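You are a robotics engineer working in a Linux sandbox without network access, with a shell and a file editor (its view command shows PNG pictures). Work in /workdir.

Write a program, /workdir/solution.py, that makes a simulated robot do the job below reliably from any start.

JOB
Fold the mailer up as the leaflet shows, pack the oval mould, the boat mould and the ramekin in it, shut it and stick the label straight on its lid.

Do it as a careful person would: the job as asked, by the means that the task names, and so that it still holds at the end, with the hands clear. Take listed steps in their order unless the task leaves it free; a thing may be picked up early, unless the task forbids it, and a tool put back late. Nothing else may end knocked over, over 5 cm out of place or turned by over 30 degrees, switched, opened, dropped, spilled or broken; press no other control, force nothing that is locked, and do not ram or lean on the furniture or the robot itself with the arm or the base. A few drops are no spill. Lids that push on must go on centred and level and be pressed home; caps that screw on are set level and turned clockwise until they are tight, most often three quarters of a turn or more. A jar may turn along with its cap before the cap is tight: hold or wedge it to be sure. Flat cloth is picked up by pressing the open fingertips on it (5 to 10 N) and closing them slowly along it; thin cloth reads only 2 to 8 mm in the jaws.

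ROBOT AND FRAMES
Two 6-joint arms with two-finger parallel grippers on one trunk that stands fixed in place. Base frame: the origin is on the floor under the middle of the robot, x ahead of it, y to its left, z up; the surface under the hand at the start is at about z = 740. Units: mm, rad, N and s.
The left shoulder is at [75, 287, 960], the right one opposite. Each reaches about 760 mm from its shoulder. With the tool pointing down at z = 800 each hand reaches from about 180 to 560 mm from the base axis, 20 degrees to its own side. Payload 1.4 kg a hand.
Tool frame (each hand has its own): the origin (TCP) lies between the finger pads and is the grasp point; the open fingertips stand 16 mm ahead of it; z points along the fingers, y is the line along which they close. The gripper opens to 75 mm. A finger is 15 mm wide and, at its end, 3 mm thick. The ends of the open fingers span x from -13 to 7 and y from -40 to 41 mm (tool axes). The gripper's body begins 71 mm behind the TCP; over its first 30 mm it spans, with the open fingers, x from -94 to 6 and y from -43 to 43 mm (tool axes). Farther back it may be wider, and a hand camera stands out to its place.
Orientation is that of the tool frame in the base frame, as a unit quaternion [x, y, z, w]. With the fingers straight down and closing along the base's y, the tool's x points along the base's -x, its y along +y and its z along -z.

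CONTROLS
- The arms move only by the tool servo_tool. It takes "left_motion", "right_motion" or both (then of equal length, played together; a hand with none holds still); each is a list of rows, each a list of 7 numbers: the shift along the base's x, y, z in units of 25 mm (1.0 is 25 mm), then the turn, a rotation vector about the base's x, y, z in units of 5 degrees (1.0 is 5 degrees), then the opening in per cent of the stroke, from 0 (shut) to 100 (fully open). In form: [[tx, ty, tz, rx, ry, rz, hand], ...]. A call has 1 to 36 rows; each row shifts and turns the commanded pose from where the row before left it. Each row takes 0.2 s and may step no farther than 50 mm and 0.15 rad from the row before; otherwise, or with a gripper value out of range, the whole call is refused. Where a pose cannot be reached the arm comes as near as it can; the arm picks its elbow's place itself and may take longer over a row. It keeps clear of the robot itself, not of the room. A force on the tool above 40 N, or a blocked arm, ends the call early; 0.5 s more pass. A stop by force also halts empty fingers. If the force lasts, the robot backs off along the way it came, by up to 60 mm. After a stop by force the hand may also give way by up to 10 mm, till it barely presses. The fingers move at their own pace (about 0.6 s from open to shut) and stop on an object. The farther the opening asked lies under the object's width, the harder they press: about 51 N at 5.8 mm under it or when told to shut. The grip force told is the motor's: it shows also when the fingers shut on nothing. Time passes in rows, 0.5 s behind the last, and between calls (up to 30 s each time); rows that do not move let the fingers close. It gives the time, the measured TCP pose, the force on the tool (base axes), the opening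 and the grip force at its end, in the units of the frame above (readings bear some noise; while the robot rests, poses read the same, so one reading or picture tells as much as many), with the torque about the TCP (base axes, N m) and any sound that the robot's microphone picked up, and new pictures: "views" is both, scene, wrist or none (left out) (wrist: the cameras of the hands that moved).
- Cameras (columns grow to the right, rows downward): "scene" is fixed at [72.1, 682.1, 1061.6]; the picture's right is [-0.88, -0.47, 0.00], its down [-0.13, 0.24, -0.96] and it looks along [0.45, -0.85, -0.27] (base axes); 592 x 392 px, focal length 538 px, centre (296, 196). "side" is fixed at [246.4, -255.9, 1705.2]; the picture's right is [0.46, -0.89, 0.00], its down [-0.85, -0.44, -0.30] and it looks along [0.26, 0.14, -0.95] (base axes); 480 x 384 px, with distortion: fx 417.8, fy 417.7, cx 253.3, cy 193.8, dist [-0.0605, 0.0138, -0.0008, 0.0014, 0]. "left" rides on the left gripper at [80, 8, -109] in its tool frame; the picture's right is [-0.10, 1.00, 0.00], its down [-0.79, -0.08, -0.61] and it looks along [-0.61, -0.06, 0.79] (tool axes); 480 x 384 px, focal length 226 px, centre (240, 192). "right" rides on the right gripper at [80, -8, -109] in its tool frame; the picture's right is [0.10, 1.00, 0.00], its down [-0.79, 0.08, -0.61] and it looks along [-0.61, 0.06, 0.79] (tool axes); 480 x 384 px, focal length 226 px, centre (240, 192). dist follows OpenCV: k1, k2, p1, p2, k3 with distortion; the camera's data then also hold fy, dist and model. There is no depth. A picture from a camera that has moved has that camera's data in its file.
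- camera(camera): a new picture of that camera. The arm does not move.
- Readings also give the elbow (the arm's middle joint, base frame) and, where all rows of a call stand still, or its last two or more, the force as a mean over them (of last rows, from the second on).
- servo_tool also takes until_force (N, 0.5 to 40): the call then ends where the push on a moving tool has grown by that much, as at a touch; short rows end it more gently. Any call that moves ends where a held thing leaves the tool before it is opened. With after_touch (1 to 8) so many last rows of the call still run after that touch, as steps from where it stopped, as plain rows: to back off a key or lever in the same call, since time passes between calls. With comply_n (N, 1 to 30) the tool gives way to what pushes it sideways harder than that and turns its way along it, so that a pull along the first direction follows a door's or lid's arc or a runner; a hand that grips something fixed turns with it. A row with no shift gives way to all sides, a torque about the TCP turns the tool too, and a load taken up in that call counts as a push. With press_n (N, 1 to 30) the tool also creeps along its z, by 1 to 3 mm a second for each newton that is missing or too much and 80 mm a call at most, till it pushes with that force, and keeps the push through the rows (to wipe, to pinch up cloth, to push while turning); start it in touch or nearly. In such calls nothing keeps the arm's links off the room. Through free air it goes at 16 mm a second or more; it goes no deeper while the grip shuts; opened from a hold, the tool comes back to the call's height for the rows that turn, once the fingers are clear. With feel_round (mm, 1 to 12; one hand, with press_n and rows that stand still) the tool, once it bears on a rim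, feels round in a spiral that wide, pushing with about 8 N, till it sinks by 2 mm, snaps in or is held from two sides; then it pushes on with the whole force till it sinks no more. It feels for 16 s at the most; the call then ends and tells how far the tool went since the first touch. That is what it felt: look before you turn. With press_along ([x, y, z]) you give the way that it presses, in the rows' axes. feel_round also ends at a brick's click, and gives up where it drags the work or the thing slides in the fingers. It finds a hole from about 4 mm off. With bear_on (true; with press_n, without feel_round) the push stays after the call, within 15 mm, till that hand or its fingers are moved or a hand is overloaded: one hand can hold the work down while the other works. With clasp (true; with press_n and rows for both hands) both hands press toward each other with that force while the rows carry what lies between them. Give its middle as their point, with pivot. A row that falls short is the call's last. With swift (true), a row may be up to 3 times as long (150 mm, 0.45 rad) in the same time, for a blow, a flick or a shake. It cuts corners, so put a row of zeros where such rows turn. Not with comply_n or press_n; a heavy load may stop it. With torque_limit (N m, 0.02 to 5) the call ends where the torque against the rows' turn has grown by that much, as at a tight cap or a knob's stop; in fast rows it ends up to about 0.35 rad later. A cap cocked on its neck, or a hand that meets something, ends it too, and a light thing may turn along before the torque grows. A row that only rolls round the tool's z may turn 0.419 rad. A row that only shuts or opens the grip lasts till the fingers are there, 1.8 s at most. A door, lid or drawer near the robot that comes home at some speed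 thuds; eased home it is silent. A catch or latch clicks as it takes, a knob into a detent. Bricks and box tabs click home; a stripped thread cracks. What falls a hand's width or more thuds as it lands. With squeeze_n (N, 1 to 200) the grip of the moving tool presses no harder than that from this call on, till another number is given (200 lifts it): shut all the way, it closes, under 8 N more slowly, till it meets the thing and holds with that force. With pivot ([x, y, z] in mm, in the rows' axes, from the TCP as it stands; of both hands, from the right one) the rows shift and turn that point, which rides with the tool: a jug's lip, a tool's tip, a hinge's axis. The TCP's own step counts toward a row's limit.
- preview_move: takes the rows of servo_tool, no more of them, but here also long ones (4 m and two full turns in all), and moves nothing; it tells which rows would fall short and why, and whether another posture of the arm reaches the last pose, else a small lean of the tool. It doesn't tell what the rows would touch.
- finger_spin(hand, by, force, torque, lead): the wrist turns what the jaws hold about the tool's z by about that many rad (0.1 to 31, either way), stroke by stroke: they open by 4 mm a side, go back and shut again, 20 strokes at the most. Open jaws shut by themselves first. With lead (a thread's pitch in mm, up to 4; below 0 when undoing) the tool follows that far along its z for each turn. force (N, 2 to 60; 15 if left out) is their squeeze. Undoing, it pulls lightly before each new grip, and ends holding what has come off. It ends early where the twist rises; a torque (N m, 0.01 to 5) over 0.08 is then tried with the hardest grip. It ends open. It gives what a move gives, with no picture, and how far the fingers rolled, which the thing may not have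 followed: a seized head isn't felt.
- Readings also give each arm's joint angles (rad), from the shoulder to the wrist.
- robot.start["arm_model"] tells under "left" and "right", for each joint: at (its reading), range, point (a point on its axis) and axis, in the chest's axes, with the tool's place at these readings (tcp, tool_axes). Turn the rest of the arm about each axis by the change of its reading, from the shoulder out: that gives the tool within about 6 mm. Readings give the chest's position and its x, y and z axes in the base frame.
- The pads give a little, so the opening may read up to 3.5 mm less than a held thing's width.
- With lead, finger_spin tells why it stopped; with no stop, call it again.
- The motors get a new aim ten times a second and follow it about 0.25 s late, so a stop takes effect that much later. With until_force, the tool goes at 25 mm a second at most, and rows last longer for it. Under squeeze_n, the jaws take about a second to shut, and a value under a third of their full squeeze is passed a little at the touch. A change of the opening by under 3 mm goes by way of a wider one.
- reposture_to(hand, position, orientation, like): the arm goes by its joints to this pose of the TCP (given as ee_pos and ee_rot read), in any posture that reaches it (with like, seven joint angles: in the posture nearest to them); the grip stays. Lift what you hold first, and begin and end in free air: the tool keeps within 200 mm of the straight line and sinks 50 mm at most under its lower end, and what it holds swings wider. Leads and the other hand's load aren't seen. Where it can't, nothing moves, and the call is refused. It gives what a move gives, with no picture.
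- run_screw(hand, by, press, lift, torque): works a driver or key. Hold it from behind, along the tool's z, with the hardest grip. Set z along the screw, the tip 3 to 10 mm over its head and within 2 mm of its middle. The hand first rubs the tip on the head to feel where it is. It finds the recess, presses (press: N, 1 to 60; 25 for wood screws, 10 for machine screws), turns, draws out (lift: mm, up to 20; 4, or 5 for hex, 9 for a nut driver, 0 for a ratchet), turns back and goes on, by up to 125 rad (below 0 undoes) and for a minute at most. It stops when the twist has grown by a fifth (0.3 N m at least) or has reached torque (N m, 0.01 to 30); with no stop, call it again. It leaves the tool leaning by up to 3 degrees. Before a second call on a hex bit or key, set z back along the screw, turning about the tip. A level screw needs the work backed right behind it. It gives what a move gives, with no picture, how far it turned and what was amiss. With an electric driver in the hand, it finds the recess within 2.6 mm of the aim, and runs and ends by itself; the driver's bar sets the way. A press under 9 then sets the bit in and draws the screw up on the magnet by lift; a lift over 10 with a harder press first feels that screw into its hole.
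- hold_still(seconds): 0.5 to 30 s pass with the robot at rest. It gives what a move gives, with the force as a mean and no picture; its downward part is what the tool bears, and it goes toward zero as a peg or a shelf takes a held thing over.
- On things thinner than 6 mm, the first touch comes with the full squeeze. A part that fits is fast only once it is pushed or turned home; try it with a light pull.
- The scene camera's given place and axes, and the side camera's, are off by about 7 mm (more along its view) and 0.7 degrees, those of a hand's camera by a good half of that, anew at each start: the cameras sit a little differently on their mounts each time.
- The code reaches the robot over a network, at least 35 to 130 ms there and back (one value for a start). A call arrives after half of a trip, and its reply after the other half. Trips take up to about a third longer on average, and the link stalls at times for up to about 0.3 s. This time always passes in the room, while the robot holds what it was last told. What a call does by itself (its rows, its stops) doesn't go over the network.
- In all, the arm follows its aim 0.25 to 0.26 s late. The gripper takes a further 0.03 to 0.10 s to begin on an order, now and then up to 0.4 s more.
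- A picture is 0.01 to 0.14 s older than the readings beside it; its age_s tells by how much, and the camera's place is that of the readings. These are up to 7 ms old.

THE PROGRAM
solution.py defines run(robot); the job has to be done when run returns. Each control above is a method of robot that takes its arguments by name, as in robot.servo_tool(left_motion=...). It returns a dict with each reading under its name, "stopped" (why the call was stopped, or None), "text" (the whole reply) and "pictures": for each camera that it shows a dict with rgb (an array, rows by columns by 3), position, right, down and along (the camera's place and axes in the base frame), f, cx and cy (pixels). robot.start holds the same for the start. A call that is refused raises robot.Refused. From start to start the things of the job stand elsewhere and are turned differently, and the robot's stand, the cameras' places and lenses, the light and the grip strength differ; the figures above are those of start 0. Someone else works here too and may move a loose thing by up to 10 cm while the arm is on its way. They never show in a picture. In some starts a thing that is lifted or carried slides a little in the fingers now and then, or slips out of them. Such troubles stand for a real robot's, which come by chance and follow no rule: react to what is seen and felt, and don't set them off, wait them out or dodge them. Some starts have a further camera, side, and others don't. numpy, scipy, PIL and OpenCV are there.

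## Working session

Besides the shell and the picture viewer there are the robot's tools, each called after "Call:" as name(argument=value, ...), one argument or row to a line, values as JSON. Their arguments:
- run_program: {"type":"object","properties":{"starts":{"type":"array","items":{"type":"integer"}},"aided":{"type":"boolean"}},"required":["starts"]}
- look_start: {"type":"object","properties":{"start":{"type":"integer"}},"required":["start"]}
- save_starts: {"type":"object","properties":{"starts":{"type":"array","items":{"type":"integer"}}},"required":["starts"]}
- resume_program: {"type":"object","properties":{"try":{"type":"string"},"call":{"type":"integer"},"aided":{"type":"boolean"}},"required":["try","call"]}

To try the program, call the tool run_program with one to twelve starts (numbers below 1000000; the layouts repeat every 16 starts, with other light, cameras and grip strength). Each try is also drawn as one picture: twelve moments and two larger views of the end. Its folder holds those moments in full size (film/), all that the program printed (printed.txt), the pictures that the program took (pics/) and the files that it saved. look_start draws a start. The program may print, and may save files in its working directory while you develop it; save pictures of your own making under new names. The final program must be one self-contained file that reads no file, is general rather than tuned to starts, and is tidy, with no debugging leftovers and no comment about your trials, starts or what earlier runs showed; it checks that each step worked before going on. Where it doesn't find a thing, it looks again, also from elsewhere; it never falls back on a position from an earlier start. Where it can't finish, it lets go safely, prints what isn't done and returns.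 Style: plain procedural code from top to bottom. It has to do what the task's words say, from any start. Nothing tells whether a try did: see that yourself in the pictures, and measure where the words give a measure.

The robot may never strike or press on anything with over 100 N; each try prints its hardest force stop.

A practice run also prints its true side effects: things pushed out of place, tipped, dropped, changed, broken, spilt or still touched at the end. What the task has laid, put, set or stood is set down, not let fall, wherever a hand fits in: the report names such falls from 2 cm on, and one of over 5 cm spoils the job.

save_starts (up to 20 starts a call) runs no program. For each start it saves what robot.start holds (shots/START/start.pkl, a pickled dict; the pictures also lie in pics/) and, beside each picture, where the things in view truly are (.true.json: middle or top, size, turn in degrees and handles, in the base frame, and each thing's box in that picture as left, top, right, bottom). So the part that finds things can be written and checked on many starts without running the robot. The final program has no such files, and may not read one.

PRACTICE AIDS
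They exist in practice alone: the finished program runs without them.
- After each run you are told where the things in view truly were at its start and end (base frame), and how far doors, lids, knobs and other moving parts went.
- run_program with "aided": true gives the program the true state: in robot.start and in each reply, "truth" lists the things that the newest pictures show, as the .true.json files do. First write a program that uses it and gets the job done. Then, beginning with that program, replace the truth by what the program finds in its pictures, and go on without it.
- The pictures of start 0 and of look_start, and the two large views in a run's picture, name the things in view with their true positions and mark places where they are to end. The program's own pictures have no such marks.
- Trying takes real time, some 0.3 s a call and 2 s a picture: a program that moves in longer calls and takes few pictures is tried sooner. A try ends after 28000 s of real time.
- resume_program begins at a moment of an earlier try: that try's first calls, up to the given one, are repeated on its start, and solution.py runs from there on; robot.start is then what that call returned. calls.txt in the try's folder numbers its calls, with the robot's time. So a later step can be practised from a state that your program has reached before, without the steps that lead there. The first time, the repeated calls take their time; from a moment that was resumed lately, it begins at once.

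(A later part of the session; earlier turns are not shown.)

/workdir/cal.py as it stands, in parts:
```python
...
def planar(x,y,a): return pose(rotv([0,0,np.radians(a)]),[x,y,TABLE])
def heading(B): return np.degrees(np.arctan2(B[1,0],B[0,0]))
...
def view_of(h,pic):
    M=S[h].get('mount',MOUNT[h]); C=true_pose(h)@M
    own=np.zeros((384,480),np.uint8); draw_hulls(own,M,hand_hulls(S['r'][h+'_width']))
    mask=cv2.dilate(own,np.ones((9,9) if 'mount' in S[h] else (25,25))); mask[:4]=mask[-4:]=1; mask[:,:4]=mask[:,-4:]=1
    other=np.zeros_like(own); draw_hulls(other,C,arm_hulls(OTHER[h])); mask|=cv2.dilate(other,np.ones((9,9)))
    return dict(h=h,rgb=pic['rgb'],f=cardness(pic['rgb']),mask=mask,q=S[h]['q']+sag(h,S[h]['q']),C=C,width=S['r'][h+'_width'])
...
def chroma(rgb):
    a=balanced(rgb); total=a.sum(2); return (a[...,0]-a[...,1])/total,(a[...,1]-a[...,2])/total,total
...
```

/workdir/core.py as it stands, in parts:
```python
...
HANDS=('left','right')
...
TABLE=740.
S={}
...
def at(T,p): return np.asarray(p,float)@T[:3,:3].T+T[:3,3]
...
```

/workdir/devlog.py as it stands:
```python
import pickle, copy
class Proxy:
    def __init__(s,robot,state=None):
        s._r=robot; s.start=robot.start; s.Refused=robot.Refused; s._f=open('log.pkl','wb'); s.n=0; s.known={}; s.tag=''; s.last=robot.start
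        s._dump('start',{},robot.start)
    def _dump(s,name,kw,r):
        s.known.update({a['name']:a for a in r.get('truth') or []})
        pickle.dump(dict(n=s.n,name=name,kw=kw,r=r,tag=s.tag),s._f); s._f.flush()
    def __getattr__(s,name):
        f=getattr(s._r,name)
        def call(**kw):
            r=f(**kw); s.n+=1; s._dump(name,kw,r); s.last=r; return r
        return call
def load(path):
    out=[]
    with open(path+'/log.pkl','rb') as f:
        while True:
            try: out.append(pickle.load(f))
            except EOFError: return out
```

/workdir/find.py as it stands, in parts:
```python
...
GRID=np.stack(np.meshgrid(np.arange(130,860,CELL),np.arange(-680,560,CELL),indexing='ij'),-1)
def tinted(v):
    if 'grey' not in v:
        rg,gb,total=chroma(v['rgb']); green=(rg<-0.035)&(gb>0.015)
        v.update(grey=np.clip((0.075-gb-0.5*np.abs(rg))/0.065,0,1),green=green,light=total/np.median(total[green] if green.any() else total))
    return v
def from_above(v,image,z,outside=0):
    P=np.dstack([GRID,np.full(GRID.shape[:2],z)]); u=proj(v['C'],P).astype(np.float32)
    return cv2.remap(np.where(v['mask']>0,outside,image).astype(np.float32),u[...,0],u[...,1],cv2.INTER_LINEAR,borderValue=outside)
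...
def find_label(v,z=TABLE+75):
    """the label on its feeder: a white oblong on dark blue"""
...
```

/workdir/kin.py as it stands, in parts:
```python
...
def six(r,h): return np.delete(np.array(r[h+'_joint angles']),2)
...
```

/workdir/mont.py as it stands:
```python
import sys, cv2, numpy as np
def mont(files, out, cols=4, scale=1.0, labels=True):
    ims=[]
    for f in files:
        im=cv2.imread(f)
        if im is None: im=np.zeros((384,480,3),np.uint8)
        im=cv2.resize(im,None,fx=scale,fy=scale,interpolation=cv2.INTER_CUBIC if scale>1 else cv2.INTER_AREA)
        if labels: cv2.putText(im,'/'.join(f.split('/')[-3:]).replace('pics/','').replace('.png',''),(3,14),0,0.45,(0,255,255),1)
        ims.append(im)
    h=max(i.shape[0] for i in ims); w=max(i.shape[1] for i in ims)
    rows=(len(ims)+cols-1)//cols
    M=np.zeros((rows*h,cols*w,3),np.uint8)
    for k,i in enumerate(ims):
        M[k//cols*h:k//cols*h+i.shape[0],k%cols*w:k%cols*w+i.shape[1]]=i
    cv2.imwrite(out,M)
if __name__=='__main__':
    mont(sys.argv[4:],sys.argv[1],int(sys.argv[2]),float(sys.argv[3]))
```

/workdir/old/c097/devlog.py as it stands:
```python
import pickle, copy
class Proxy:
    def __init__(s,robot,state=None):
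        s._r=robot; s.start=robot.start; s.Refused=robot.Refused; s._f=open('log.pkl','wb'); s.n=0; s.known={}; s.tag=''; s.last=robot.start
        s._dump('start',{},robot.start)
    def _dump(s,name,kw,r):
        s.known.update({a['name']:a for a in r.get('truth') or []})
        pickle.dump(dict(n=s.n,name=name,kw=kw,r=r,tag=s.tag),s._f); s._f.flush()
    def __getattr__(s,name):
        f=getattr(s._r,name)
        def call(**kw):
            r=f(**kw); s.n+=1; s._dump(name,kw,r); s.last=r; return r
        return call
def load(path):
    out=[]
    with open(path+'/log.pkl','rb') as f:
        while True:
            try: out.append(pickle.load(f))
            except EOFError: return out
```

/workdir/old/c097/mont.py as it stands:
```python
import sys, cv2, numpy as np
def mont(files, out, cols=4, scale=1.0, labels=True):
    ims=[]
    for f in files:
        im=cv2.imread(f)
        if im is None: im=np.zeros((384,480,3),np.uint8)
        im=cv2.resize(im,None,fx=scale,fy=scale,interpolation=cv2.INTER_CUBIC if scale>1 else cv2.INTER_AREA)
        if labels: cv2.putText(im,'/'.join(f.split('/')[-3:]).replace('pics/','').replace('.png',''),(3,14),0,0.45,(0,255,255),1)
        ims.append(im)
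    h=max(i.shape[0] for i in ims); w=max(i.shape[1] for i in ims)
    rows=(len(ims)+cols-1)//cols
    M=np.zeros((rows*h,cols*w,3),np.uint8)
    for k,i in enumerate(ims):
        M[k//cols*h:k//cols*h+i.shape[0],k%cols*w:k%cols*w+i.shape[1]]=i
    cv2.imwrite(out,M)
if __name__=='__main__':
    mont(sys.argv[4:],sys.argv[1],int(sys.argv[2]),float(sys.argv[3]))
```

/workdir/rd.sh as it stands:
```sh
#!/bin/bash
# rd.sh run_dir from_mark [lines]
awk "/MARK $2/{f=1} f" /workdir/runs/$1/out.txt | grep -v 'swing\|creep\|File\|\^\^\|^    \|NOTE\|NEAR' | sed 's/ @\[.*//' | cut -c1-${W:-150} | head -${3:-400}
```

```bash
cd /workdir && W=150 ./rd.sh 099_start24 _fold_wings 110 | grep -v ' tip ' | sed 's/array//g'
```

```text
657 MARK _fold_wings
661 obs left 0.6 moved [-1.8  5.1] 1.1 err [-2.1  0.9] 0.0  outerR~77 topR~81
668 felt [10.1 71.8 55.7] lid=0
669 strip [10.8 75.6 60.2] Lbear=90 Louter=90
670 strip [ 5.6 77.8 52.7] [2.0, 3.9, 28.7] 
674 obs right 0.59 moved [ 5.7 -9.9] 0.3 err [-2.1 -2.2] 0.3 
675 MARK strip
682 pinch [ 54.4  24.8 172.8] 1.8 flap=0.4 lid=1.4 back=89.0 Lwing=92.5 Rwing=92.7 
683 (-15, 55) [ 70.9  25.9 166.7] 1.8 flap=50.8 lid=-5.5 back=85.0 Lwing=92.5 Rwing=92.7 back=85 flap=51 lid=-6
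684 (-35, 114) [103.9  23.2 151.4] 2.0 flap=113.5 lid=-25.9 back=84.8 Lwing=92.5 Rwing=92.7 flap=114 lid=-26
685 back [ 61.2  26.  166.3] 2.0 flap=59.9 lid=-0.6 back=84.9 Lwing=92.4 Rwing=92.7 flap=60 lid=-1
686 off [  7.2  50.5 205.5] 30.1 flap=60.1 lid~-0.6 back=85.1 Lwing=92.4 Rwing=92.7 
691 obs right 0.59 moved [ 0.4 -0.7] 0.3 err [-1.9 -1.9] -0.4  flap=57
692 MARK flap
696 at [ 91.  -11.7 135.8] [ 16.2 -11.6 136.2] 74.8 flap=60.1 lid=-6.4 back=85.1 [ 0.2 87.1 52.5] lid=-6
697 on [ 50.3  -9.6 138.4] [-24.2 -10.2 145.9] 74.9 flap=59.9 lid=1.9 back=91.2 [ 0.2 87.1 52.5] back=91 lid=2
700 2.2509914723065223 [ -4.   -9.7 120.8] [-74.8 -10.1 145. ] 74.8 flap=59.9 lid=45.5 back~91.3 [ 0.2 87.1 52.5] 
701 (([ -2.8, -12. , 123.3]), ([0., 0., 0.])) [ -8.3  -9.3 123.2] [-53.6  -9.3 138.9] 47.9 flap=59.7 lid=47.3 back~91.3 [ 0.2 86.8 52.9] lid
702 (([ -2.8, -12. , 123.3]), ([ 0.5,  0. , -0. ])) [ -6.3 -10.  123.5] [-51.6  -9.8 139. ] 47.9 flap=59.7 lid=46.6 back~91.3 [ 0.2 86.8 52.
703 (([ -2.8, -12. , 123.3]), ([ 0.8,  0. , -0.1])) [ -6.  -10.9 122.4] [-51.3 -11.4 138. ] 47.9 flap=59.7 lid=46.9 back~91.3 [ 0.2 86.8 52.
704 (([ -2.8, -12. , 123.3]), ([1. , 0. , 0.1])) [ -2.  -10.2 121.2] [-49.7 -10.7 126.3] 48.0 flap=67.2 lid=44.5 back~91.3 [-0.1 86.9 52.1] 
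705 (([ -2.1, -12. , 120.3]), ([0.9, 0. , 0.5])) [ -2.1 -11.9 118.4] [-48.9 -12.3 115.4] 46.9 flap=80.7 lid=46.2 back~91.3 [-0.1 86.9 52.1] 
706 (([ -2.1, -12. , 116.3]), ([0.7, 0. , 0.9])) [ -2.1 -12.7 114.2] [-41.7 -12.1 103.4] 41.0 flap=102.5 lid=48.3 back~91.3 [-0.1 86.9 52.1]
707 (([ -1.8, -12. , 110.5]), ([0.5, 0. , 1.3])) [  0.  -13.2 109. ] [-37.  -12.8  93.4] 40.2 flap=114.4 lid=50.3 back~91.3 [-0.1 86.8 52.2]
708 (([ -2.8, -12. , 104.6]), ([0.1, 0. , 1.8])) [ -1.1 -13.5 100.1] [-34.  -12.8  81.7] 37.7 flap=123.3 lid=57.8 back~91.3 [ 0.2 86.7 52.3]
709 (([ -2.8, -12. , 104.6]), ([-0.9,  0. ,  2.9])) [ -1.3 -14.  102.5] [-34.4 -13.8  83.8] 38.0 flap=123.1 lid=56.3 back~91.3 [ 0.2 86.7 52
710 (([ -7.9, -12. ,  97.5]), ([-1.4,  0. ,  3.5])) [ -0.8 -17.8 102.4] [-30.6 -17.4  78.7] 38.0 flap=128.8 lid=56.3 back~91.3 [ 0.2 86.7 52
711 (([ -7.9, -12. ,  97.5]), ([-2.4,  0. ,  3.6])) [ -1.5 -17.3 102.6] [-31.3 -17.4  79.3] 37.8 flap=128.2 lid=55.0 back~91.3 [ 0.2 86.7 52
712 (([ -7.9, -12. ,  97.5]), ([-3.1,  0. ,  3.6])) [ -2.5 -17.3 101.8] [-32.5 -17.3  78.6] 37.9 flap=127.9 lid=55.1 back~91.3 [ 0.2 86.7 52
713 (([-13.8, -12. ,  89.1]), ([-3.8,  0. ,  3.6])) [ -6.3 -19.7  95.4] [-31.7 -19.5  69.2] 36.5 flap=129.8 lid=63.6 back~91.3 [ 0.  86.6 52
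714 (([-13.8, -12. ,  89.1]), ([-4.8,  0. ,  3.7])) [ -7.6 -19.5  96.6] [-37.2 -19.6  66.9] 41.9 flap=121.9 lid=63.2 back~91.3 [ 0.  86.6 52
715 (([-13.8, -12. ,  89.1]), ([-5.4,  0. ,  3.3])) [-10.5 -19.1  93.3] [-40.8 -18.9  63.8] 42.3 flap=117.6 lid=66.5 back~91.3 [-0.1 85.8 52
716 [-12.7 -12.   83.3] [-13.5 -13.7  79.2] [-57.3 -13.3  68.2] 45.2 flap=96.6 lid=79.5 back~91.3 [-0.1 85.8 52.7] Lwing=89 flap=97 lid=80
717 [-15.2 -12.   75.1] [-16.5 -12.3  77.8] [-66.2 -12.4  86.2] 50.4 flap=95.8 lid=81.0 back~91.3 [-0.1 85.8 52.7] 
718 [-19.  -12.   56.8] [-17.3 -13.4  75.9] [-64.7 -13.4  89.8] 49.4 flap=95.5 lid=81.4 back~91.3 [ 0.2 85.7 52.7] lid=81
719 [] [-10.2 127.6 171.7] [-49.6 127.8 164.7] 40.0 flap=100.7 lid=65.6 back=91.3 [ 0.1 85.6 52.9] flap=101 lid=66
725 obs right 0.57 moved [ 1.6 -6.6] -0.6 err [-2.7 -1.7] -0.0  lid=74 flap=83 wingL=92 wingR=89 back=82 lid~74
730 obs left 0.55 moved [2.2 2.7] -0.7 err [-0.5  0.9] -0.8  lid~61 outerR~81
737 felt [ 7.8 74.8 60.2] Lwing=91
738 STOP stopped in row 6 (left hand): the held thing left the tool; the commanded pose is now the 
739 strip [ 1.  83.9 62.6] 
740 strip [-1.6 88.3 58.5] [2.4, -1.1, 16.5] 
744 obs right 0.65 moved [-1.4 -2.8] 0.9 err [-0.3  0.4] 0.1  back~78 lid~65 bearR~80
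751 at [ 90.  -10.1 131.5] [ 15.  -10.  132.5] 75.0 flap=100.5 lid=61.7 back=91.3 [ 1.3 90.9 58.4] lid=62
752 on [ 36.2  -9.4 140.4] [-38.   -9.3 151.5] 75.0 flap=100.4 lid=61.3 back=91.3 [ 1.8 91.1 59. ] 
754 0.1 [-11.   -8.7 121.7] [-81.4  -8.7 147.6] 75.0 flap=100.3 lid=60.6 back~91.3 [ 1.3 90.3 59. ] 
755 (([ -2.8, -12. , 123.3]), ([0., 0., 0.])) [ -9.8  -8.8 122.4] [-54.9  -8.5 138.2] 47.8 flap=100.2 lid=60.4 back~91.3 [ 1.5 90.6 58.8] 
756 (([ -2.8, -12. , 123.3]), ([0.6, 0. , 0.2])) [ -1.9 -13.7 123.5] [-47.4 -13.5 138.2] 47.8 flap=100.2 lid=60.3 back~91.3 [ 1.5 90.6 58.8]
757 (([ -2.8, -12. , 123.3]), ([0.6, 0. , 0.2])) [  3.7 -11.3 126. ] [-43.9 -11.4 129.7] 47.8 flap=100.1 lid=60.0 back~91.3 [ 1.5 90.6 58.8]
758 (([ -2.8, -12. , 123.3]), ([ 0.1,  0. , -0.1])) [ -9.8  -8.3 119.8] [-57.2  -8.2 126.3] 47.8 flap=100.1 lid=59.8 back~91.3 [ 1.5 90.5 58
759 (([ -2.8, -12. , 123.3]), ([0.6, 0. , 0.4])) [  1.3 -12.1 125.3] [-46.3 -12.2 129.1] 47.8 flap=75.5 lid=48.4 back~91.3 [ 1.5 90.5 58.9] 
760 (([ -2.1, -12. , 120.3]), ([0.3, 0. , 0.1])) [  4.3 -13.2 125.6] [-42.3 -13.4 120.6] 46.8 flap=75.7 lid=51.5 back~91.3 [ 1.5 90.6 58.8] 
761 (([ -2.1, -12. , 120.3]), ([ 0.1,  0. , -0.5])) [ -6.7  -8.4 116.5] [-53.4  -8.3 113.9] 46.8 flap=75.7 lid=50.3 back~91.3 [ 1.5 90.5 58.
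762 (([ -2.1, -12. , 120.3]), ([0.3, 0. , 0.1])) [  0.7 -14.3 123.1] [-45.9 -14.2 118.9] 46.8 flap=76.0 lid=50.3 back~91.3 [ 1.5 90.5 58.9] 
763 (([ -2.1, -12. , 116.3]), ([ 0.2,  0. , -0.3])) [  1.7 -14.7 122.1] [-39.7 -14.3 110.1] 43.1 flap=76.0 lid=63.9 back~91.3 [ 2.  90.5 58.
764 (([ -2.1, -12. , 116.3]), ([ 0.3,  0. , -1.1])) [ -2.8  -8.4 113.2] [-44.5  -8.4 102.2] 43.1 flap=76.0 lid=68.6 back~91.3 [ 2.  90.5 58.
765 (([ -1.8, -12. , 110.5]), ([ 0. ,  0. , -0.5])) [ -8.   -7.8 107.5] [-46.   -7.3  93. ] 40.7 flap=82.9 lid=70.6 back~91.3 [ 1.7 91.9 58.
766 (([ -1.8, -12. , 110.5]), ([ 0.7,  0. , -0.6])) [ -8.4  -7.7 103.4] [-46.4  -7.1  88.9] 40.7 flap=79.1 lid=73.8 back~91.3 [ 1.7 91.9 58.
767 (([ -1.8, -12. , 110.5]), ([0.8, 0. , 0.1])) [ -6.6  -7.6 108.4] [-44.5  -7.5  93.5] 40.7 flap=82.8 lid=71.1 back~91.3 [ 1.7 91.9 58.1] 
768 (([ -2.8, -12. , 104.6]), ([ 1.4,  0. , -0.1])) [  4.3 -12.7 111.3] [-28.2 -12.9  91.8] 37.9 flap=75.9 lid=76.0 back~91.3 [ 2.5 92.2 57.
769 (([ -2.8, -12. , 104.6]), ([ 0.8,  0. , -0.4])) [  1.4 -11.3 106.9] [-31.1 -11.3  88.1] 37.6 flap=75.4 lid=75.8 back~91.3 [ 2.5 92.2 57.
770 (([ -2.8, -12. , 104.6]), ([ 0.3,  0. , -0.2])) [ -0.3 -11.4 105.7] [-33.  -11.4  87.1] 37.6 flap=75.4 lid=75.4 back~91.3 [ 2.5 92.2 57.
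771 (([ -7.9, -12. ,  97.5]), ([-0. ,  0. , -0.1])) [ -2.7 -11.2 104.8] [-32.4 -11.6  81.7] 37.6 flap=73.4 lid=79.4 back~91.3 [ 2.5 92.2 57.
772 (([ -7.9, -12. ,  97.5]), ([-0.2,  0. , -0.7])) [ -4.5 -11.6 101.6] [-34.5 -11.7  78.8] 37.7 flap=69.9 lid=81.1 back~91.3 [ 2.5 92.2 57.
773 (([ -7.9, -12. ,  97.5]), ([-0.4,  0. , -0.9])) [-9.8 -8.7 92.3] [-40.4  -8.3  70.6] 37.5 flap=73.4 lid=79.2 back~91.3 [ 2.5 92.2 57.9] 
774 (([-13.8, -12. ,  89.1]), ([-0.8,  0. , -0.1])) [-8.4 -8.4 98. ] [-35.2  -8.9  70.4] 38.5 flap=81.4 lid=77.3 back~91.3 [ 2.9 92.8 57.4] 
775 (([-13.8, -12. ,  89.1]), ([-0.9,  0. , -0.8])) [-10.3  -9.6  94.2] [-37.5  -9.9  67.4] 38.3 flap=81.1 lid=77.5 back~91.3 [ 3.2 92.7 58.
776 (([-13.8, -12. ,  89.1]), ([-1. ,  0. , -1.2])) [-10.4 -10.1  93.9] [-37.7 -10.3  67.1] 38.3 flap=81.1 lid=77.5 back~91.3 [ 3.2 92.7 58.
777 [-12.7 -12.   83.3] [-23.4  -9.9  76.7] [-67.1  -9.2  67.3] 44.7 flap=65.3 lid=84.4 back~91.3 [ 3.2 92.7 58.2] flap=65 lid=84
778 [-15.2 -12.   75.1] [-26.3 -10.3  76.6] [-75.5  -9.5  85.7] 50.1 flap=61.4 lid=84.9 back=91.3 [ 3.2 92.7 58.2] flap=61
779 [-19.  -12.   56.8] [-27.3 -10.8  71.9] [-73.6 -10.6  86.8] 48.7 flap=41.7 lid=86.6 back~91.3 [ 3.4 92.9 58. ] flap=42 lid=87
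780 [] [-16.1 128.6 172.2] [-55.7 129.2 165.4] 40.2 flap=60.7 lid=52.4 back=91.3 [ 3.2 92.7 58.2] flap=61 lid=52
786 obs right 0.46 moved [17.5  0.5] 12.5 err [-5.3 -2.4] -0.4  lid=65 flap=-60 wingL=-35 wingR=90 back=60
792 obs left 0.62 moved [1.8 4.4] -0.7 err [-3.5  1.9] -1.2 
799 grip [-42.3  21.9  61. ] 0.1 Linner=87 Ltop=93
804 obs left 0.67 moved [ 13.9 -64.7] 2.5 err [-3.9  2. ] -0.7  flap~65
812 grip [-39.2  24.3  57.5] 0.0 
820 obs left 0.7 moved [ 15.3 -60.5] 0.8 err [-5.   6.6] -0.9  bearL~80
828 grip [-39.7  54.9  63.1] 0.0 Linner=89 Ltop=90 Lwing=93 lid=58
833 obs left 0.62 moved [ 14.9 -16.4] 3.5 err [-5.3  5.6] 0.6  bearL~81
834 Traceback (most recent call last):
RuntimeError: the fingers miss the front wall

834 MARK end
834 END real 1671 cpu 100 sim 1360.0
```

```bash
cd /workdir && for d in runs/097_start0 runs/098_start{18,22,25} runs/099_start{16,21,24,28,29}; do echo $d; awk '/MARK _fold_sides/{f=1} f' $d/out.txt | grep ' oval \| boat \| ramekin ' | grep -v 'MARK\| at \| up \|parked\|over' | cut -c1-100; done
```

```text
runs/097_start0
379 oval down [-2.7 41.  15. ] yaw 5 tilt 8 [742.0, 768.0] 3.1
381 oval off [-2.7 40.  12. ] yaw 5 tilt 0 [743.0, 762.0] 15.9
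387 packed oval 0.2551313977431498 [ 9.1 44.4]
426 boat down [ -0.1 -51.   17. ] yaw 0 tilt 8 [746.0, 768.0] 2.8
428 boat off [ -0.1 -50.   11. ] yaw 0 tilt 0 [743.0, 760.0] 15.7
434 packed boat 0.1547527416254436 [ -0.2 -51.7]
463 ramekin down [19.1 -4.7 15. ] yaw -23 tilt 2 [743.0, 766.0] 3.4
465 ramekin off [18.1 -4.7 14. ] yaw -24 tilt 0 [743.0, 765.0] 15.5
471 packed ramekin 0.14574579180395283 [ 32.4 -26.6]
runs/098_start18
369 oval down [-1.5 42.  21. ] yaw 5 tilt 7 [747.0, 774.0] 2.8
371 oval off [-1.5 42.  12. ] yaw 6 tilt 0 [743.0, 762.0] 15.6
377 packed oval 0.23428460623865552 [ 4.7 43.7]
436 boat down [  2.7 -49.9  13. ] yaw -5 tilt 10 [742.0, 765.0] 1.9
438 boat off [  2.7 -47.9  11. ] yaw -5 tilt 0 [743.0, 760.0] 15.9
444 packed boat 0.5037774549070532 [ -0.3 -48.9]
474 ramekin down [18.2 -4.4 15. ] yaw 87 tilt 3 [742.0, 769.0] 4.1
476 ramekin off [17.2 -4.4 14. ] yaw -88 tilt 0 [743.0, 765.0] 15.9
482 packed ramekin 0.11097313598888982 [18.  -7.8]
runs/098_start22
408 oval down [-1.7 37.1 21. ] yaw 3 tilt 8 [748.0, 775.0] 3.0
410 oval off [-1.7 36.1 12. ] yaw 3 tilt 0 [743.0, 762.0] 16.1
416 packed oval 0.4081632147561649 [ 0.9 39.1]
482 boat down [  0.3 -50.   15. ] yaw -4 tilt 9 [744.0, 767.0] 2.1
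484 boat off [  0.3 -49.   11. ] yaw -4 tilt 0 [743.0, 760.0] 16.3
490 packed boat 0.13690636137408915 [  1.2 -49.8]
520 ramekin down [20.7 -8.7 17. ] yaw 46 tilt 3 [745.0, 770.0] 2.5
522 ramekin off [13.7 -9.5 16. ] yaw 41 tilt 4 [742.0, 770.0] 16.3
528 packed ramekin 0.23198623874702684 [-3.6  4.6]
runs/098_start25
413 oval down [-5.9 49.9 15. ] yaw 6 tilt 7 [742.0, 768.0] 2.4
415 oval off [-4.9 48.9 12. ] yaw 7 tilt 0 [743.0, 762.0] 15.8
421 packed oval 0.25028221102829945 [11.4 51.3]
457 boat down [  4.9 -48.9  13. ] yaw -7 tilt 8 [741.0, 765.0] 2.3
459 boat off [  4.8 -47.9  11. ] yaw -6 tilt 0 [743.0, 760.0] 16.1
465 packed boat 0.16871333776494893 [  7.7 -49.4]
496 ramekin down [ 18.3 -19.7  30. ] yaw 57 tilt 5 [757.0, 784.0] 3.8
498 ramekin off [ 13.3 -19.8  14. ] yaw 73 tilt 0 [743.0, 765.0] 15.6
504 packed ramekin 0.3818792767405757 [ 16.1 -22.7]
runs/099_start16
433 oval down [ 0.4 37.  18. ] yaw 7 tilt 8 [744.0, 771.0] 2.9
435 oval off [ 0.4 36.  12. ] yaw 7 tilt 0 [743.0, 762.0] 15.9
441 packed oval 0.25354378636649294 [ 5.5 37.9]
480 boat down [ -2.1 -50.   15. ] yaw -1 tilt 8 [744.0, 767.0] 3.1
482 boat off [ -2.1 -49.   11. ] yaw 0 tilt 0 [743.0, 760.0] 16.0
488 packed boat 0.47954171518518357 [ -0.3 -52. ]
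514 ramekin down [18.1 -7.7 18. ] yaw -88 tilt 2 [746.0, 771.0] 4.0
516 ramekin off [ 9.1 -7.8 16. ] yaw 85 tilt 5 [742.0, 769.0] 15.9
522 packed ramekin 0.17121148933802902 [ 17.6 -17.6]
runs/099_start21
408 oval down [-5. 40. 18.] yaw 4 tilt 8 [745.0, 771.0] 3.2
410 oval off [-5. 39. 12.] yaw 4 tilt 0 [743.0, 762.0] 16.4
416 packed oval 0.25399651391357964 [ 2.2 44.5]
454 boat down [  4.1 -51.1  13. ] yaw -7 tilt 9 [741.0, 766.0] 1.7
456 boat off [  4.1 -50.1  11. ] yaw -6 tilt 0 [743.0, 760.0] 15.8
462 packed boat 0.19617798823556862 [  9.4 -51.1]
493 ramekin down [16.9 -6.3 19. ] yaw 45 tilt 3 [746.0, 771.0] 3.2
495 ramekin off [ 7.9 -8.1 16. ] yaw 31 tilt 5 [742.0, 770.0] 16.6
501 packed ramekin 0.015125325187825006 [22.7 -8.9]
runs/099_start24
421 oval down [-5.9 40.7 15. ] yaw 4 tilt 8 [742.0, 769.0] 3.3
423 oval off [-5.7 38.7 12. ] yaw 4 tilt 0 [743.0, 762.0] 16.3
429 packed oval 0.289971277650699 [ 3.4 45.9]
527 boat down [  2.6 -49.9  13. ] yaw -7 tilt 7 [741.0, 765.0] 1.8
529 boat off [ -0.6 -46.1  11. ] yaw -10 tilt 0 [743.0, 760.0] 15.8
535 packed boat 0.44662603491770775 [ -0.5 -48.2]
576 ramekin down [20.2 -2.9 15. ] yaw -56 tilt 2 [742.0, 768.0] 3.8
578 ramekin off [17.1 -1.1 14. ] yaw -58 tilt 0 [743.0, 765.0] 15.9
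584 packed ramekin 0.20836511715087289 [19.9 -4.7]
runs/099_start28
455 oval down [-2.7 40.  20. ] yaw 4 tilt 8 [747.0, 774.0] 3.3
457 oval off [-1.7 38.  12. ] yaw 5 tilt 0 [743.0, 762.0] 16.4
463 packed oval 0.25426762616426074 [ 6.8 43.6]
509 boat down [ -1.3 -40.   13. ] yaw -5 tilt 9 [742.0, 764.0] 2.8
511 boat off [ -2.3 -39.   11. ] yaw -4 tilt 0 [743.0, 760.0] 15.9
517 packed boat 0.4739742111340077 [ -1.  -44.1]
551 ramekin down [22.1 -6.6 18. ] yaw -86 tilt 6 [744.0, 773.0] 3.8
553 ramekin off [13.  -1.8 14. ] yaw -87 tilt 0 [743.0, 765.0] 16.1
559 packed ramekin 0.10485260558137406 [ 23.4 -22.2]
runs/099_start29
413 oval down [-0.7 40.  16. ] yaw 6 tilt 8 [742.0, 770.0] 2.4
415 oval off [-1.7 38.  12. ] yaw 6 tilt 0 [743.0, 762.0] 16.5
421 packed oval 0.28937668141186074 [ 5.2 40.7]
485 boat down [  2.9 -51.   13. ] yaw -6 tilt 8 [742.0, 764.0] 1.6
487 boat off [  2.9 -50.   11. ] yaw -6 tilt 0 [743.0, 760.0] 15.6
493 packed boat 0.14150488727127022 [  9.  -51.1]
520 ramekin down [17.1 -7.7 17. ] yaw -85 tilt 1 [746.0, 769.0] 4.1
522 ramekin off [13.2 -8.8 16. ] yaw 89 tilt 5 [743.0, 769.0] 15.9
528 packed ramekin 0.11934749655372258 [ 15.9 -30.4]
```

```bash
cd /workdir && cat > t20.py <<'EOF'
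import devlog,sys,numpy as np
from cal import *
np.set_printoptions(precision=0,suppress=True,linewidth=200)
L=devlog.load('runs/'+sys.argv[1]); known={}; last={}
for e in L[int(sys.argv[2]):]:
    t={a['name']:a for a in e['r'].get('truth') or []}
    if 'mailer' not in t: continue
    a=t['mailer']; B=planar(a['centre'][0],a['centre'][1],a['yaw']+90)
    for n in('oval mould','boat mould','ramekin'):
        if n in t:
            p=at(inv(B),t[n]['centre'])
            if np.abs(p[:2]).max()<90 and p[2]<45 and(n not in last or np.linalg.norm(p-last[n])>2.5): last[n]=p; print(e['n'],n,p,round((t[n]['yaw']+180-heading(B))%180-90),t[n]['tilt'])
EOF
for s in 21 24; do python3 t20.py 099_start$s 400; done;  W=150 ./rd.sh 099_start21 _fold_wings 110 | grep -v ' tip ' | sed 's/array//g'
```

```text
407 oval mould [-3. 39. 24.] 4 8
408 oval mould [-5. 40. 18.] 4 8
409 oval mould [-5. 39. 12.] 4 0
447 boat mould [  5. -44.  38.] -6 10
449 boat mould [  6. -46.  41.] -6 9
450 boat mould [  5. -47.  16.] -6 9
452 boat mould [  7. -52.  17.] -6 9
453 boat mould [  5. -50.  16.] -6 9
454 boat mould [  4. -51.  13.] -7 9
484 ramekin [12.  1. 43.] 45 1
487 ramekin [15. -1. 43.] 45 2
488 oval mould [-5. 25. 27.] -4 75
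488 ramekin [17. -6. 20.] 45 3
494 oval mould [-7. 28. 27.] -4 71
494 ramekin [15. -8. 17.] 42 7
495 ramekin [ 8. -8. 16.] 31 5
514 boat mould [  2. -50.  11.] -7 0
539 ramekin [ 5. -8. 16.] 31 4
616 oval mould [-3. 30. 27.] -20 78
616 ramekin [ 8. -7. 16.] 30 4
618 oval mould [ 6. 31. 27.] -16 77
413 oval mould [-6. 33. 44.] 4 10
416 oval mould [-7. 38. 21.] 4 8
420 oval mould [-5. 40. 22.] 4 8
421 oval mould [-6. 41. 15.] 4 8
422 oval mould [-6. 39. 12.] 4 0
517 boat mould [ -8. -45.  31.] -6 8
519 boat mould [-12. -27.  18.] -4 14
522 boat mould [ -5. -38.  13.] -8 9
523 boat mould [ -4. -47.  18.] -9 8
524 boat mould [ -8. -44.  14.] -7 10
525 boat mould [  9. -60.  23.] -6 7
526 boat mould [  3. -51.  14.] -6 8
528 boat mould [  3. -50.  11.] -7 0
529 boat mould [ -1. -46.  11.] -10 0
570 ramekin [15. -0. 44.] -56 4
571 oval mould [-5. 42. 12.] 7 0
571 boat mould [ -3. -51.  11.] -16 0
571 ramekin [13. -6. 18.] -57 3
572 ramekin [14. -7. 22.] -57 3
573 ramekin [15. -3. 22.] -56 3
575 oval mould [-7. 46. 12.] 9 0
575 ramekin [16. -0. 17.] -56 2
576 ramekin [20. -3. 15.] -56 2
578 ramekin [17. -1. 14.] -58 0
632 ramekin [15.  0. 15.] -60 0
633 boat mould [ -5. -53.  12.] -17 0
651 oval mould [-10.  46.  12.] 9 0
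683 boat mould [ -7. -50.  12.] -17 0
718 oval mould [-9. 48. 15.] 10 5
719 oval mould [-8. 49. 12.] 10 0
738 boat mould [ -6. -53.  11.] -17 0
740 boat mould [ -6. -53.  15.] -17 2
763 boat mould [ -6. -52.  11.] -17 0
768 boat mould [-10. -52.  11.] -18 0
778 ramekin [13. -1. 14.] -61 0
794 oval mould [-9. 52. 12.] 9 0
794 ramekin [13.  3. 14.] -61 0
799 boat mould [-11. -49.  11.] -17 0
807 ramekin [14.  5. 14.] -61 0
812 boat mould [-11. -45.  11.] -19 0
828 oval mould [-7. 52. 12.] 7 0
562 MARK _fold_wings
566 obs left 0.63 moved [-5.1  6.1] 3.4 err [-0.4  2.6] 0.4  outerR~77 topR~81
572 felt [ 2.7 80.8 55.3] lid=-2
573 strip [ 4.1 82.6 60.2] Louter=90
574 strip [-0.8 85.4 52.3] [-1.6, 3.2, 26.4] Lfear=90
578 obs right 0.61 moved [-0.1 -4.7] 0.3 err [-1.2 -1.9] -0.3 
579 MARK strip
586 pinch [ 51.9  26.5 187.2] 2.1 flap=0.9 lid=-1.1 back=91.3 Lwing=92.2 Rwing=92.4 
587 (-15, 55) [ 70.4  26.6 174.1] 2.1 flap=60.4 lid=-13.9 back=85.0 Lwing=92.2 Rwing=92.4 back=85 flap=60 lid=-14
588 (-35, 114) [ 96.2  25.9 140. ] 2.1 flap=123.0 lid=-37.1 back=84.9 Lwing=92.2 Rwing=92.4 flap=123 lid=-37
589 back [ 60.8  25.1 174.8] 2.1 flap=70.3 lid=-11.0 back=84.9 Lwing=92.2 Rwing=92.4 flap=70 lid=-11
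590 off [  3.5  54.9 201.7] 29.9 flap=65.7 lid~-11.0 back=85.0 Lwing=92.2 Rwing=92.4 flap=66
595 obs right 0.62 moved [0.  0.1] -0.2 err [-1.1 -0.8] 0.5  flap=57 back~80 outerL~81 bearR~81
596 MARK flap
602 at [ 90.2 -12.  133.9] [ 15.4 -11.9 134.7] 74.8 flap=65.7 lid=-12.4 back=85.0 [-0.1 88.8 53.1] 
603 on [ 50.4 -11.8 142.6] [-24.2 -11.4 149.4] 74.9 flap=65.7 lid=3.1 back=89.6 [-0.4 88.9 52.4] back=90 lid=3
605 1.8707718264866309 [ -3.  -10.9 122.6] [-74.  -10.3 145.9] 74.7 flap=65.7 lid=41.5 back~91.3 [-0.4 88.9 52.4] 
606 (([ -2.8, -12. , 123.3]), ([0., 0., 0.])) [ -8.5 -10.6 125.4] [-53.9 -10.6 140.7] 47.9 flap=65.5 lid=43.4 back=91.3 [-0.4 88.9 52.4] lid
607 (([ -2.8, -12. , 123.3]), ([ 0.5,  0. , -0.4])) [ -5.1 -12.  124.7] [-50.5 -11.8 139.9] 47.9 flap=65.4 lid=42.9 back=91.3 [-0.4 88.9 52.
608 (([ -2.8, -12. , 123.3]), ([ 0.7,  0. , -0.7])) [ -0.9 -12.7 123.7] [-48.6 -12.6 128.2] 47.9 flap=69.0 lid=40.6 back~91.3 [-0.1 88.8 52.
609 (([ -2.1, -12. , 120.3]), ([ 0.6,  0. , -0.7])) [ -1.3 -11.6 120. ] [-48.3 -11.8 116.5] 47.2 flap=82.9 lid=42.4 back~91.3 [-0.1 88.8 52.
610 (([ -2.1, -12. , 116.3]), ([ 0.6,  0. , -0.7])) [ -3.5 -12.  115.6] [-44.8 -12.1 105.1] 42.6 flap=97.5 lid=45.8 back~91.3 [-0.1 88.8 52.
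611 (([ -1.8, -12. , 110.5]), ([ 0.7,  0. , -0.7])) [ -0.9 -12.1 111.3] [-40.9 -12.5  94.9] 43.2 flap=110.8 lid=47.3 back~91.3 [-0.3 88.5 52
612 STOP stopped in row 2 (right hand): the held thing left the tool; the commanded pose is now the
613 (([ -2.8, -12. , 104.6]), ([ 0.7,  0. , -0.7])) [ -4.  -13.  105.7] [-37.5 -13.1  88.8] 37.5 flap=119.7 lid=51.1 back~91.3 [-0.2 87.1 52
614 STOP stopped in row 4 (right hand): the held thing left the tool; the commanded pose is now the
615 (([ -7.9, -12. ,  97.5]), ([ 1.1,  0. , -1.1])) [ -6.  -13.7  99.4] [-37.1 -13.9  78.6] 37.4 flap=123.4 lid=57.7 back~91.3 [-0.2 87.6 52
616 (([-13.8, -12. ,  89.1]), ([ 0.9,  0. , -1.2])) [ -8.3 -14.5  93.4] [-39.7 -14.8  65.5] 42.1 flap=121.3 lid=63.2 back~91.3 [-0.2 87.6 52
617 STOP stopped in row 1 (right hand): the held thing left the tool; the commanded pose is now the
618 (([-13.8, -12. ,  89.1]), ([ 0.1,  0. , -1.1])) [ -8.4 -15.1  90.5] [-39.  -15.2  61.5] 42.1 flap=121.8 lid=66.3 back~91.3 [-0.2 87.6 52
619 STOP stopped in row 2 (right hand): the held thing left the tool; the commanded pose is now the
620 (([-13.8, -12. ,  89.1]), ([-1.1,  0. , -0.5])) [ -9.5 -16.   92. ] [-38.  -16.2  64.7] 39.5 flap=125.2 lid=64.7 back~91.3 [-0.3 87.5 51
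621 [-12.7 -12.   83.3] [-28.1 -17.9  74.8] [-72.2 -16.3  66.2] 45.0 flap=94.7 lid=83.3 back~91.3 [-0.3 87.4 51.9] flap=95 lid=83
622 [-15.2 -12.   75.1] [-32.9 -14.2  70.1] [-82.1 -13.6  80.9] 50.3 flap=92.4 lid=86.5 back~91.3 [-0.8 86.8 51.9] flap=92 lid=86
623 [-19.  -12.   56.8] [-32.2 -13.6  61.6] [-78.7 -13.7  77.7] 49.2 flap=88.1 lid=91.4 back~91.3 [-0.7 86.9 51.7] flap=88 lid=91
624 [] [-11.1 122.4 179.2] [-50.1 123.1 172.4] 39.6 flap=88.3 lid=91.2 back=91.3 [-0.7 86.8 51.8] 
630 obs right 0.6 moved [-4.  -0.3] 1.3 err [-1.2 -1.2] -0.2  lid=88 flap=90 wingL=91 wingR=90 back=83 outerL~80
631 MARK shut
631 MARK _shut_lid
634 CLIP right [0. 0. 0. 1. 0. 0.]
637 Traceback (most recent call last):
RuntimeError: the label is not to be seen

637 MARK end
637 END real 1383 cpu 81 sim None
```

```bash
cd /workdir && tail -12 runs/099_start21/out.txt | cut -c1-150; awk '/MARK _shut_lid/{f=1} f' runs/099_start29/out.txt | cut -c1-150 | head; grep -h 'NOTE' runs/099_start29/out.txt | cut -c1-200; ls runs/099_start21/pics | tail -4; ls runs/099_start29/pics | tail -4; python3 mont.py /tmp/m.png 4 0.8 $(ls runs/099_start21/pics/*right.png | tail -2) $(ls runs/099_start29/pics/*right.png | tail -2)
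```

```text
  File "/workdir/label.py", line 50, in stick_label
    take_label(robot); mark('label'); lay_label(robot)
    ~~~~~~~~~~^^^^^^^
  File "/workdir/label.py", line 22, in take_label
    seek_label(robot); B=S['label']; travel(robot,R,pinch_pose(B,-75,70,10),24); go(robot,R,pinch_pose(B,-62,18,8),step=15)
    ~~~~~~~~~~^^^^^^^
  File "/workdir/label.py", line 18, in seek_label
    raise RuntimeError('the label is not to be seen')
RuntimeError: the label is not to be seen

637 MARK end
637 END real 1383 cpu 81 sim None
697 MARK _shut_lid
697 swing right [0, 0, 0] 37 [75, 71]
703 swing right [0, 0, 0] 54 [71, 69]
703 CLIP right [0. 0. 0. 2. 0. 0.]
706 Traceback (most recent call last):
  File "/workdir/dev.py", line 21, in launch
    try: fn(robot)
         ~~^^^^^^^
  File "/workdir/chain.py", line 5, in whole
    for step in STEPS[first:]: step(robot); mark('_'+step.__name__)
396 NOTE right row 1 (row 1: the arm would meet the robot's body; short by 6.0 mm and 0.035 rad)
397 NOTE right row 1 (row 1: the arm would meet the robot's body; short by 15.0 mm and 0.035 rad)
398 NOTE right row 1 (row 1: the arm would meet the robot's body; short by 34.0 mm and 0.07 rad)
692_right.json
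692_right.png
695_right.json
695_right.png
762_right.json
762_right.png
765_right.json
765_right.png
```

View /tmp/m.png

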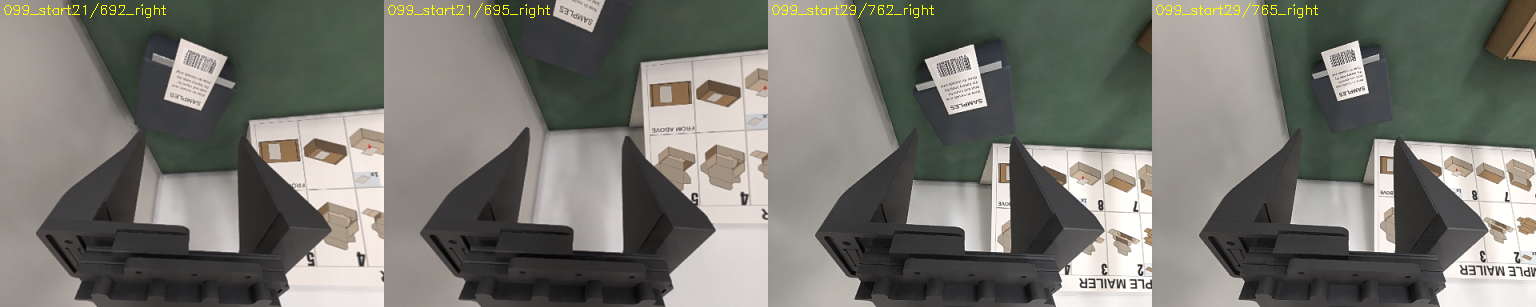

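```bash
cd /workdir && cat > t21.py <<'EOF'
import devlog,sys,pickle,numpy as np,glob
from find import *
import core
np.set_printoptions(precision=1,suppress=True,linewidth=200)
def views(run,mark,first):
    n,s=pickle.load(open(f'runs/{run}/mark_{mark}.pkl','rb')); S.clear(); S.update(s); L=devlog.load('runs/'+run); out=[]
    for e in L[(n if first is None else first):]:
        r=e['r']
        if 'left_ee_pos' in r: S['r']=r; [S[h].update(q=six(r,h)) for h in HANDS]
        if e['name']=='camera' and e['kw']['camera'] in HANDS: h=e['kw']['camera']; v=view_of(h,r['pictures'][h]); v['n']=e['n']; v['truth']=r.get('truth'); out.append(v)
    return out
if __name__=='__main__':
  ims=[]
  for run in('099_start21','099_start29'):
    for v in views(run,'_shut_lid',None):
        z=TABLE+75; rg,gb,total=chroma(v['rgb']); light=tinted(v)['light']; blue=(gb<-0.005)&(light<1.3)
        white=np.uint8(from_above(v,(light>1.6)&(v['grey']>0.5),z)>0.5); b=from_above(v,blue,z)
        w2=cv2.morphologyEx(cv2.morphologyEx(white,cv2.MORPH_CLOSE,np.ones((5,5))),cv2.MORPH_OPEN,np.ones((7,7)))
        print(run,v['n'],find_label(v) is not None,[np.round((np.array(cv2.minAreaRect(c)[1])+1)*3) for c in cv2.findContours(w2,cv2.RETR_LIST,cv2.CHAIN_APPROX_NONE)[0]])
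        i,j=np.int32((S['label'][:2,3]-GRID[0,0])/3); ims.append(np.dstack([b*255,w2*255,white*255])[i-40:i+40,j-40:j+40])
  cv2.imwrite('/tmp/m.png',cv2.resize(np.hstack(ims),None,fx=4,fy=4,interpolation=0))
EOF
python3 t21.py
```

```text
099_start21 634 False [array([252., 174.]), array([281., 149.]), array([ 66., 180.]), array([75., 66.]), array([155., 302.])]
099_start21 637 False [array([261., 324.]), array([24., 27.]), array([369., 327.])]
099_start29 703 False [array([147., 243.]), array([392., 124.]), array([116.,  35.]), array([ 75., 210.]), array([75., 63.]), array([150., 525.])]
099_start29 706 False [array([396., 138.]), array([264., 267.]), array([ 66., 240.]), array([78., 66.]), array([200., 524.])][ WARN:0@1.940] global loadsave.cpp:1063 imwrite_ Unsupported depth image for selected encoder is fallbacked to CV_8U.
```

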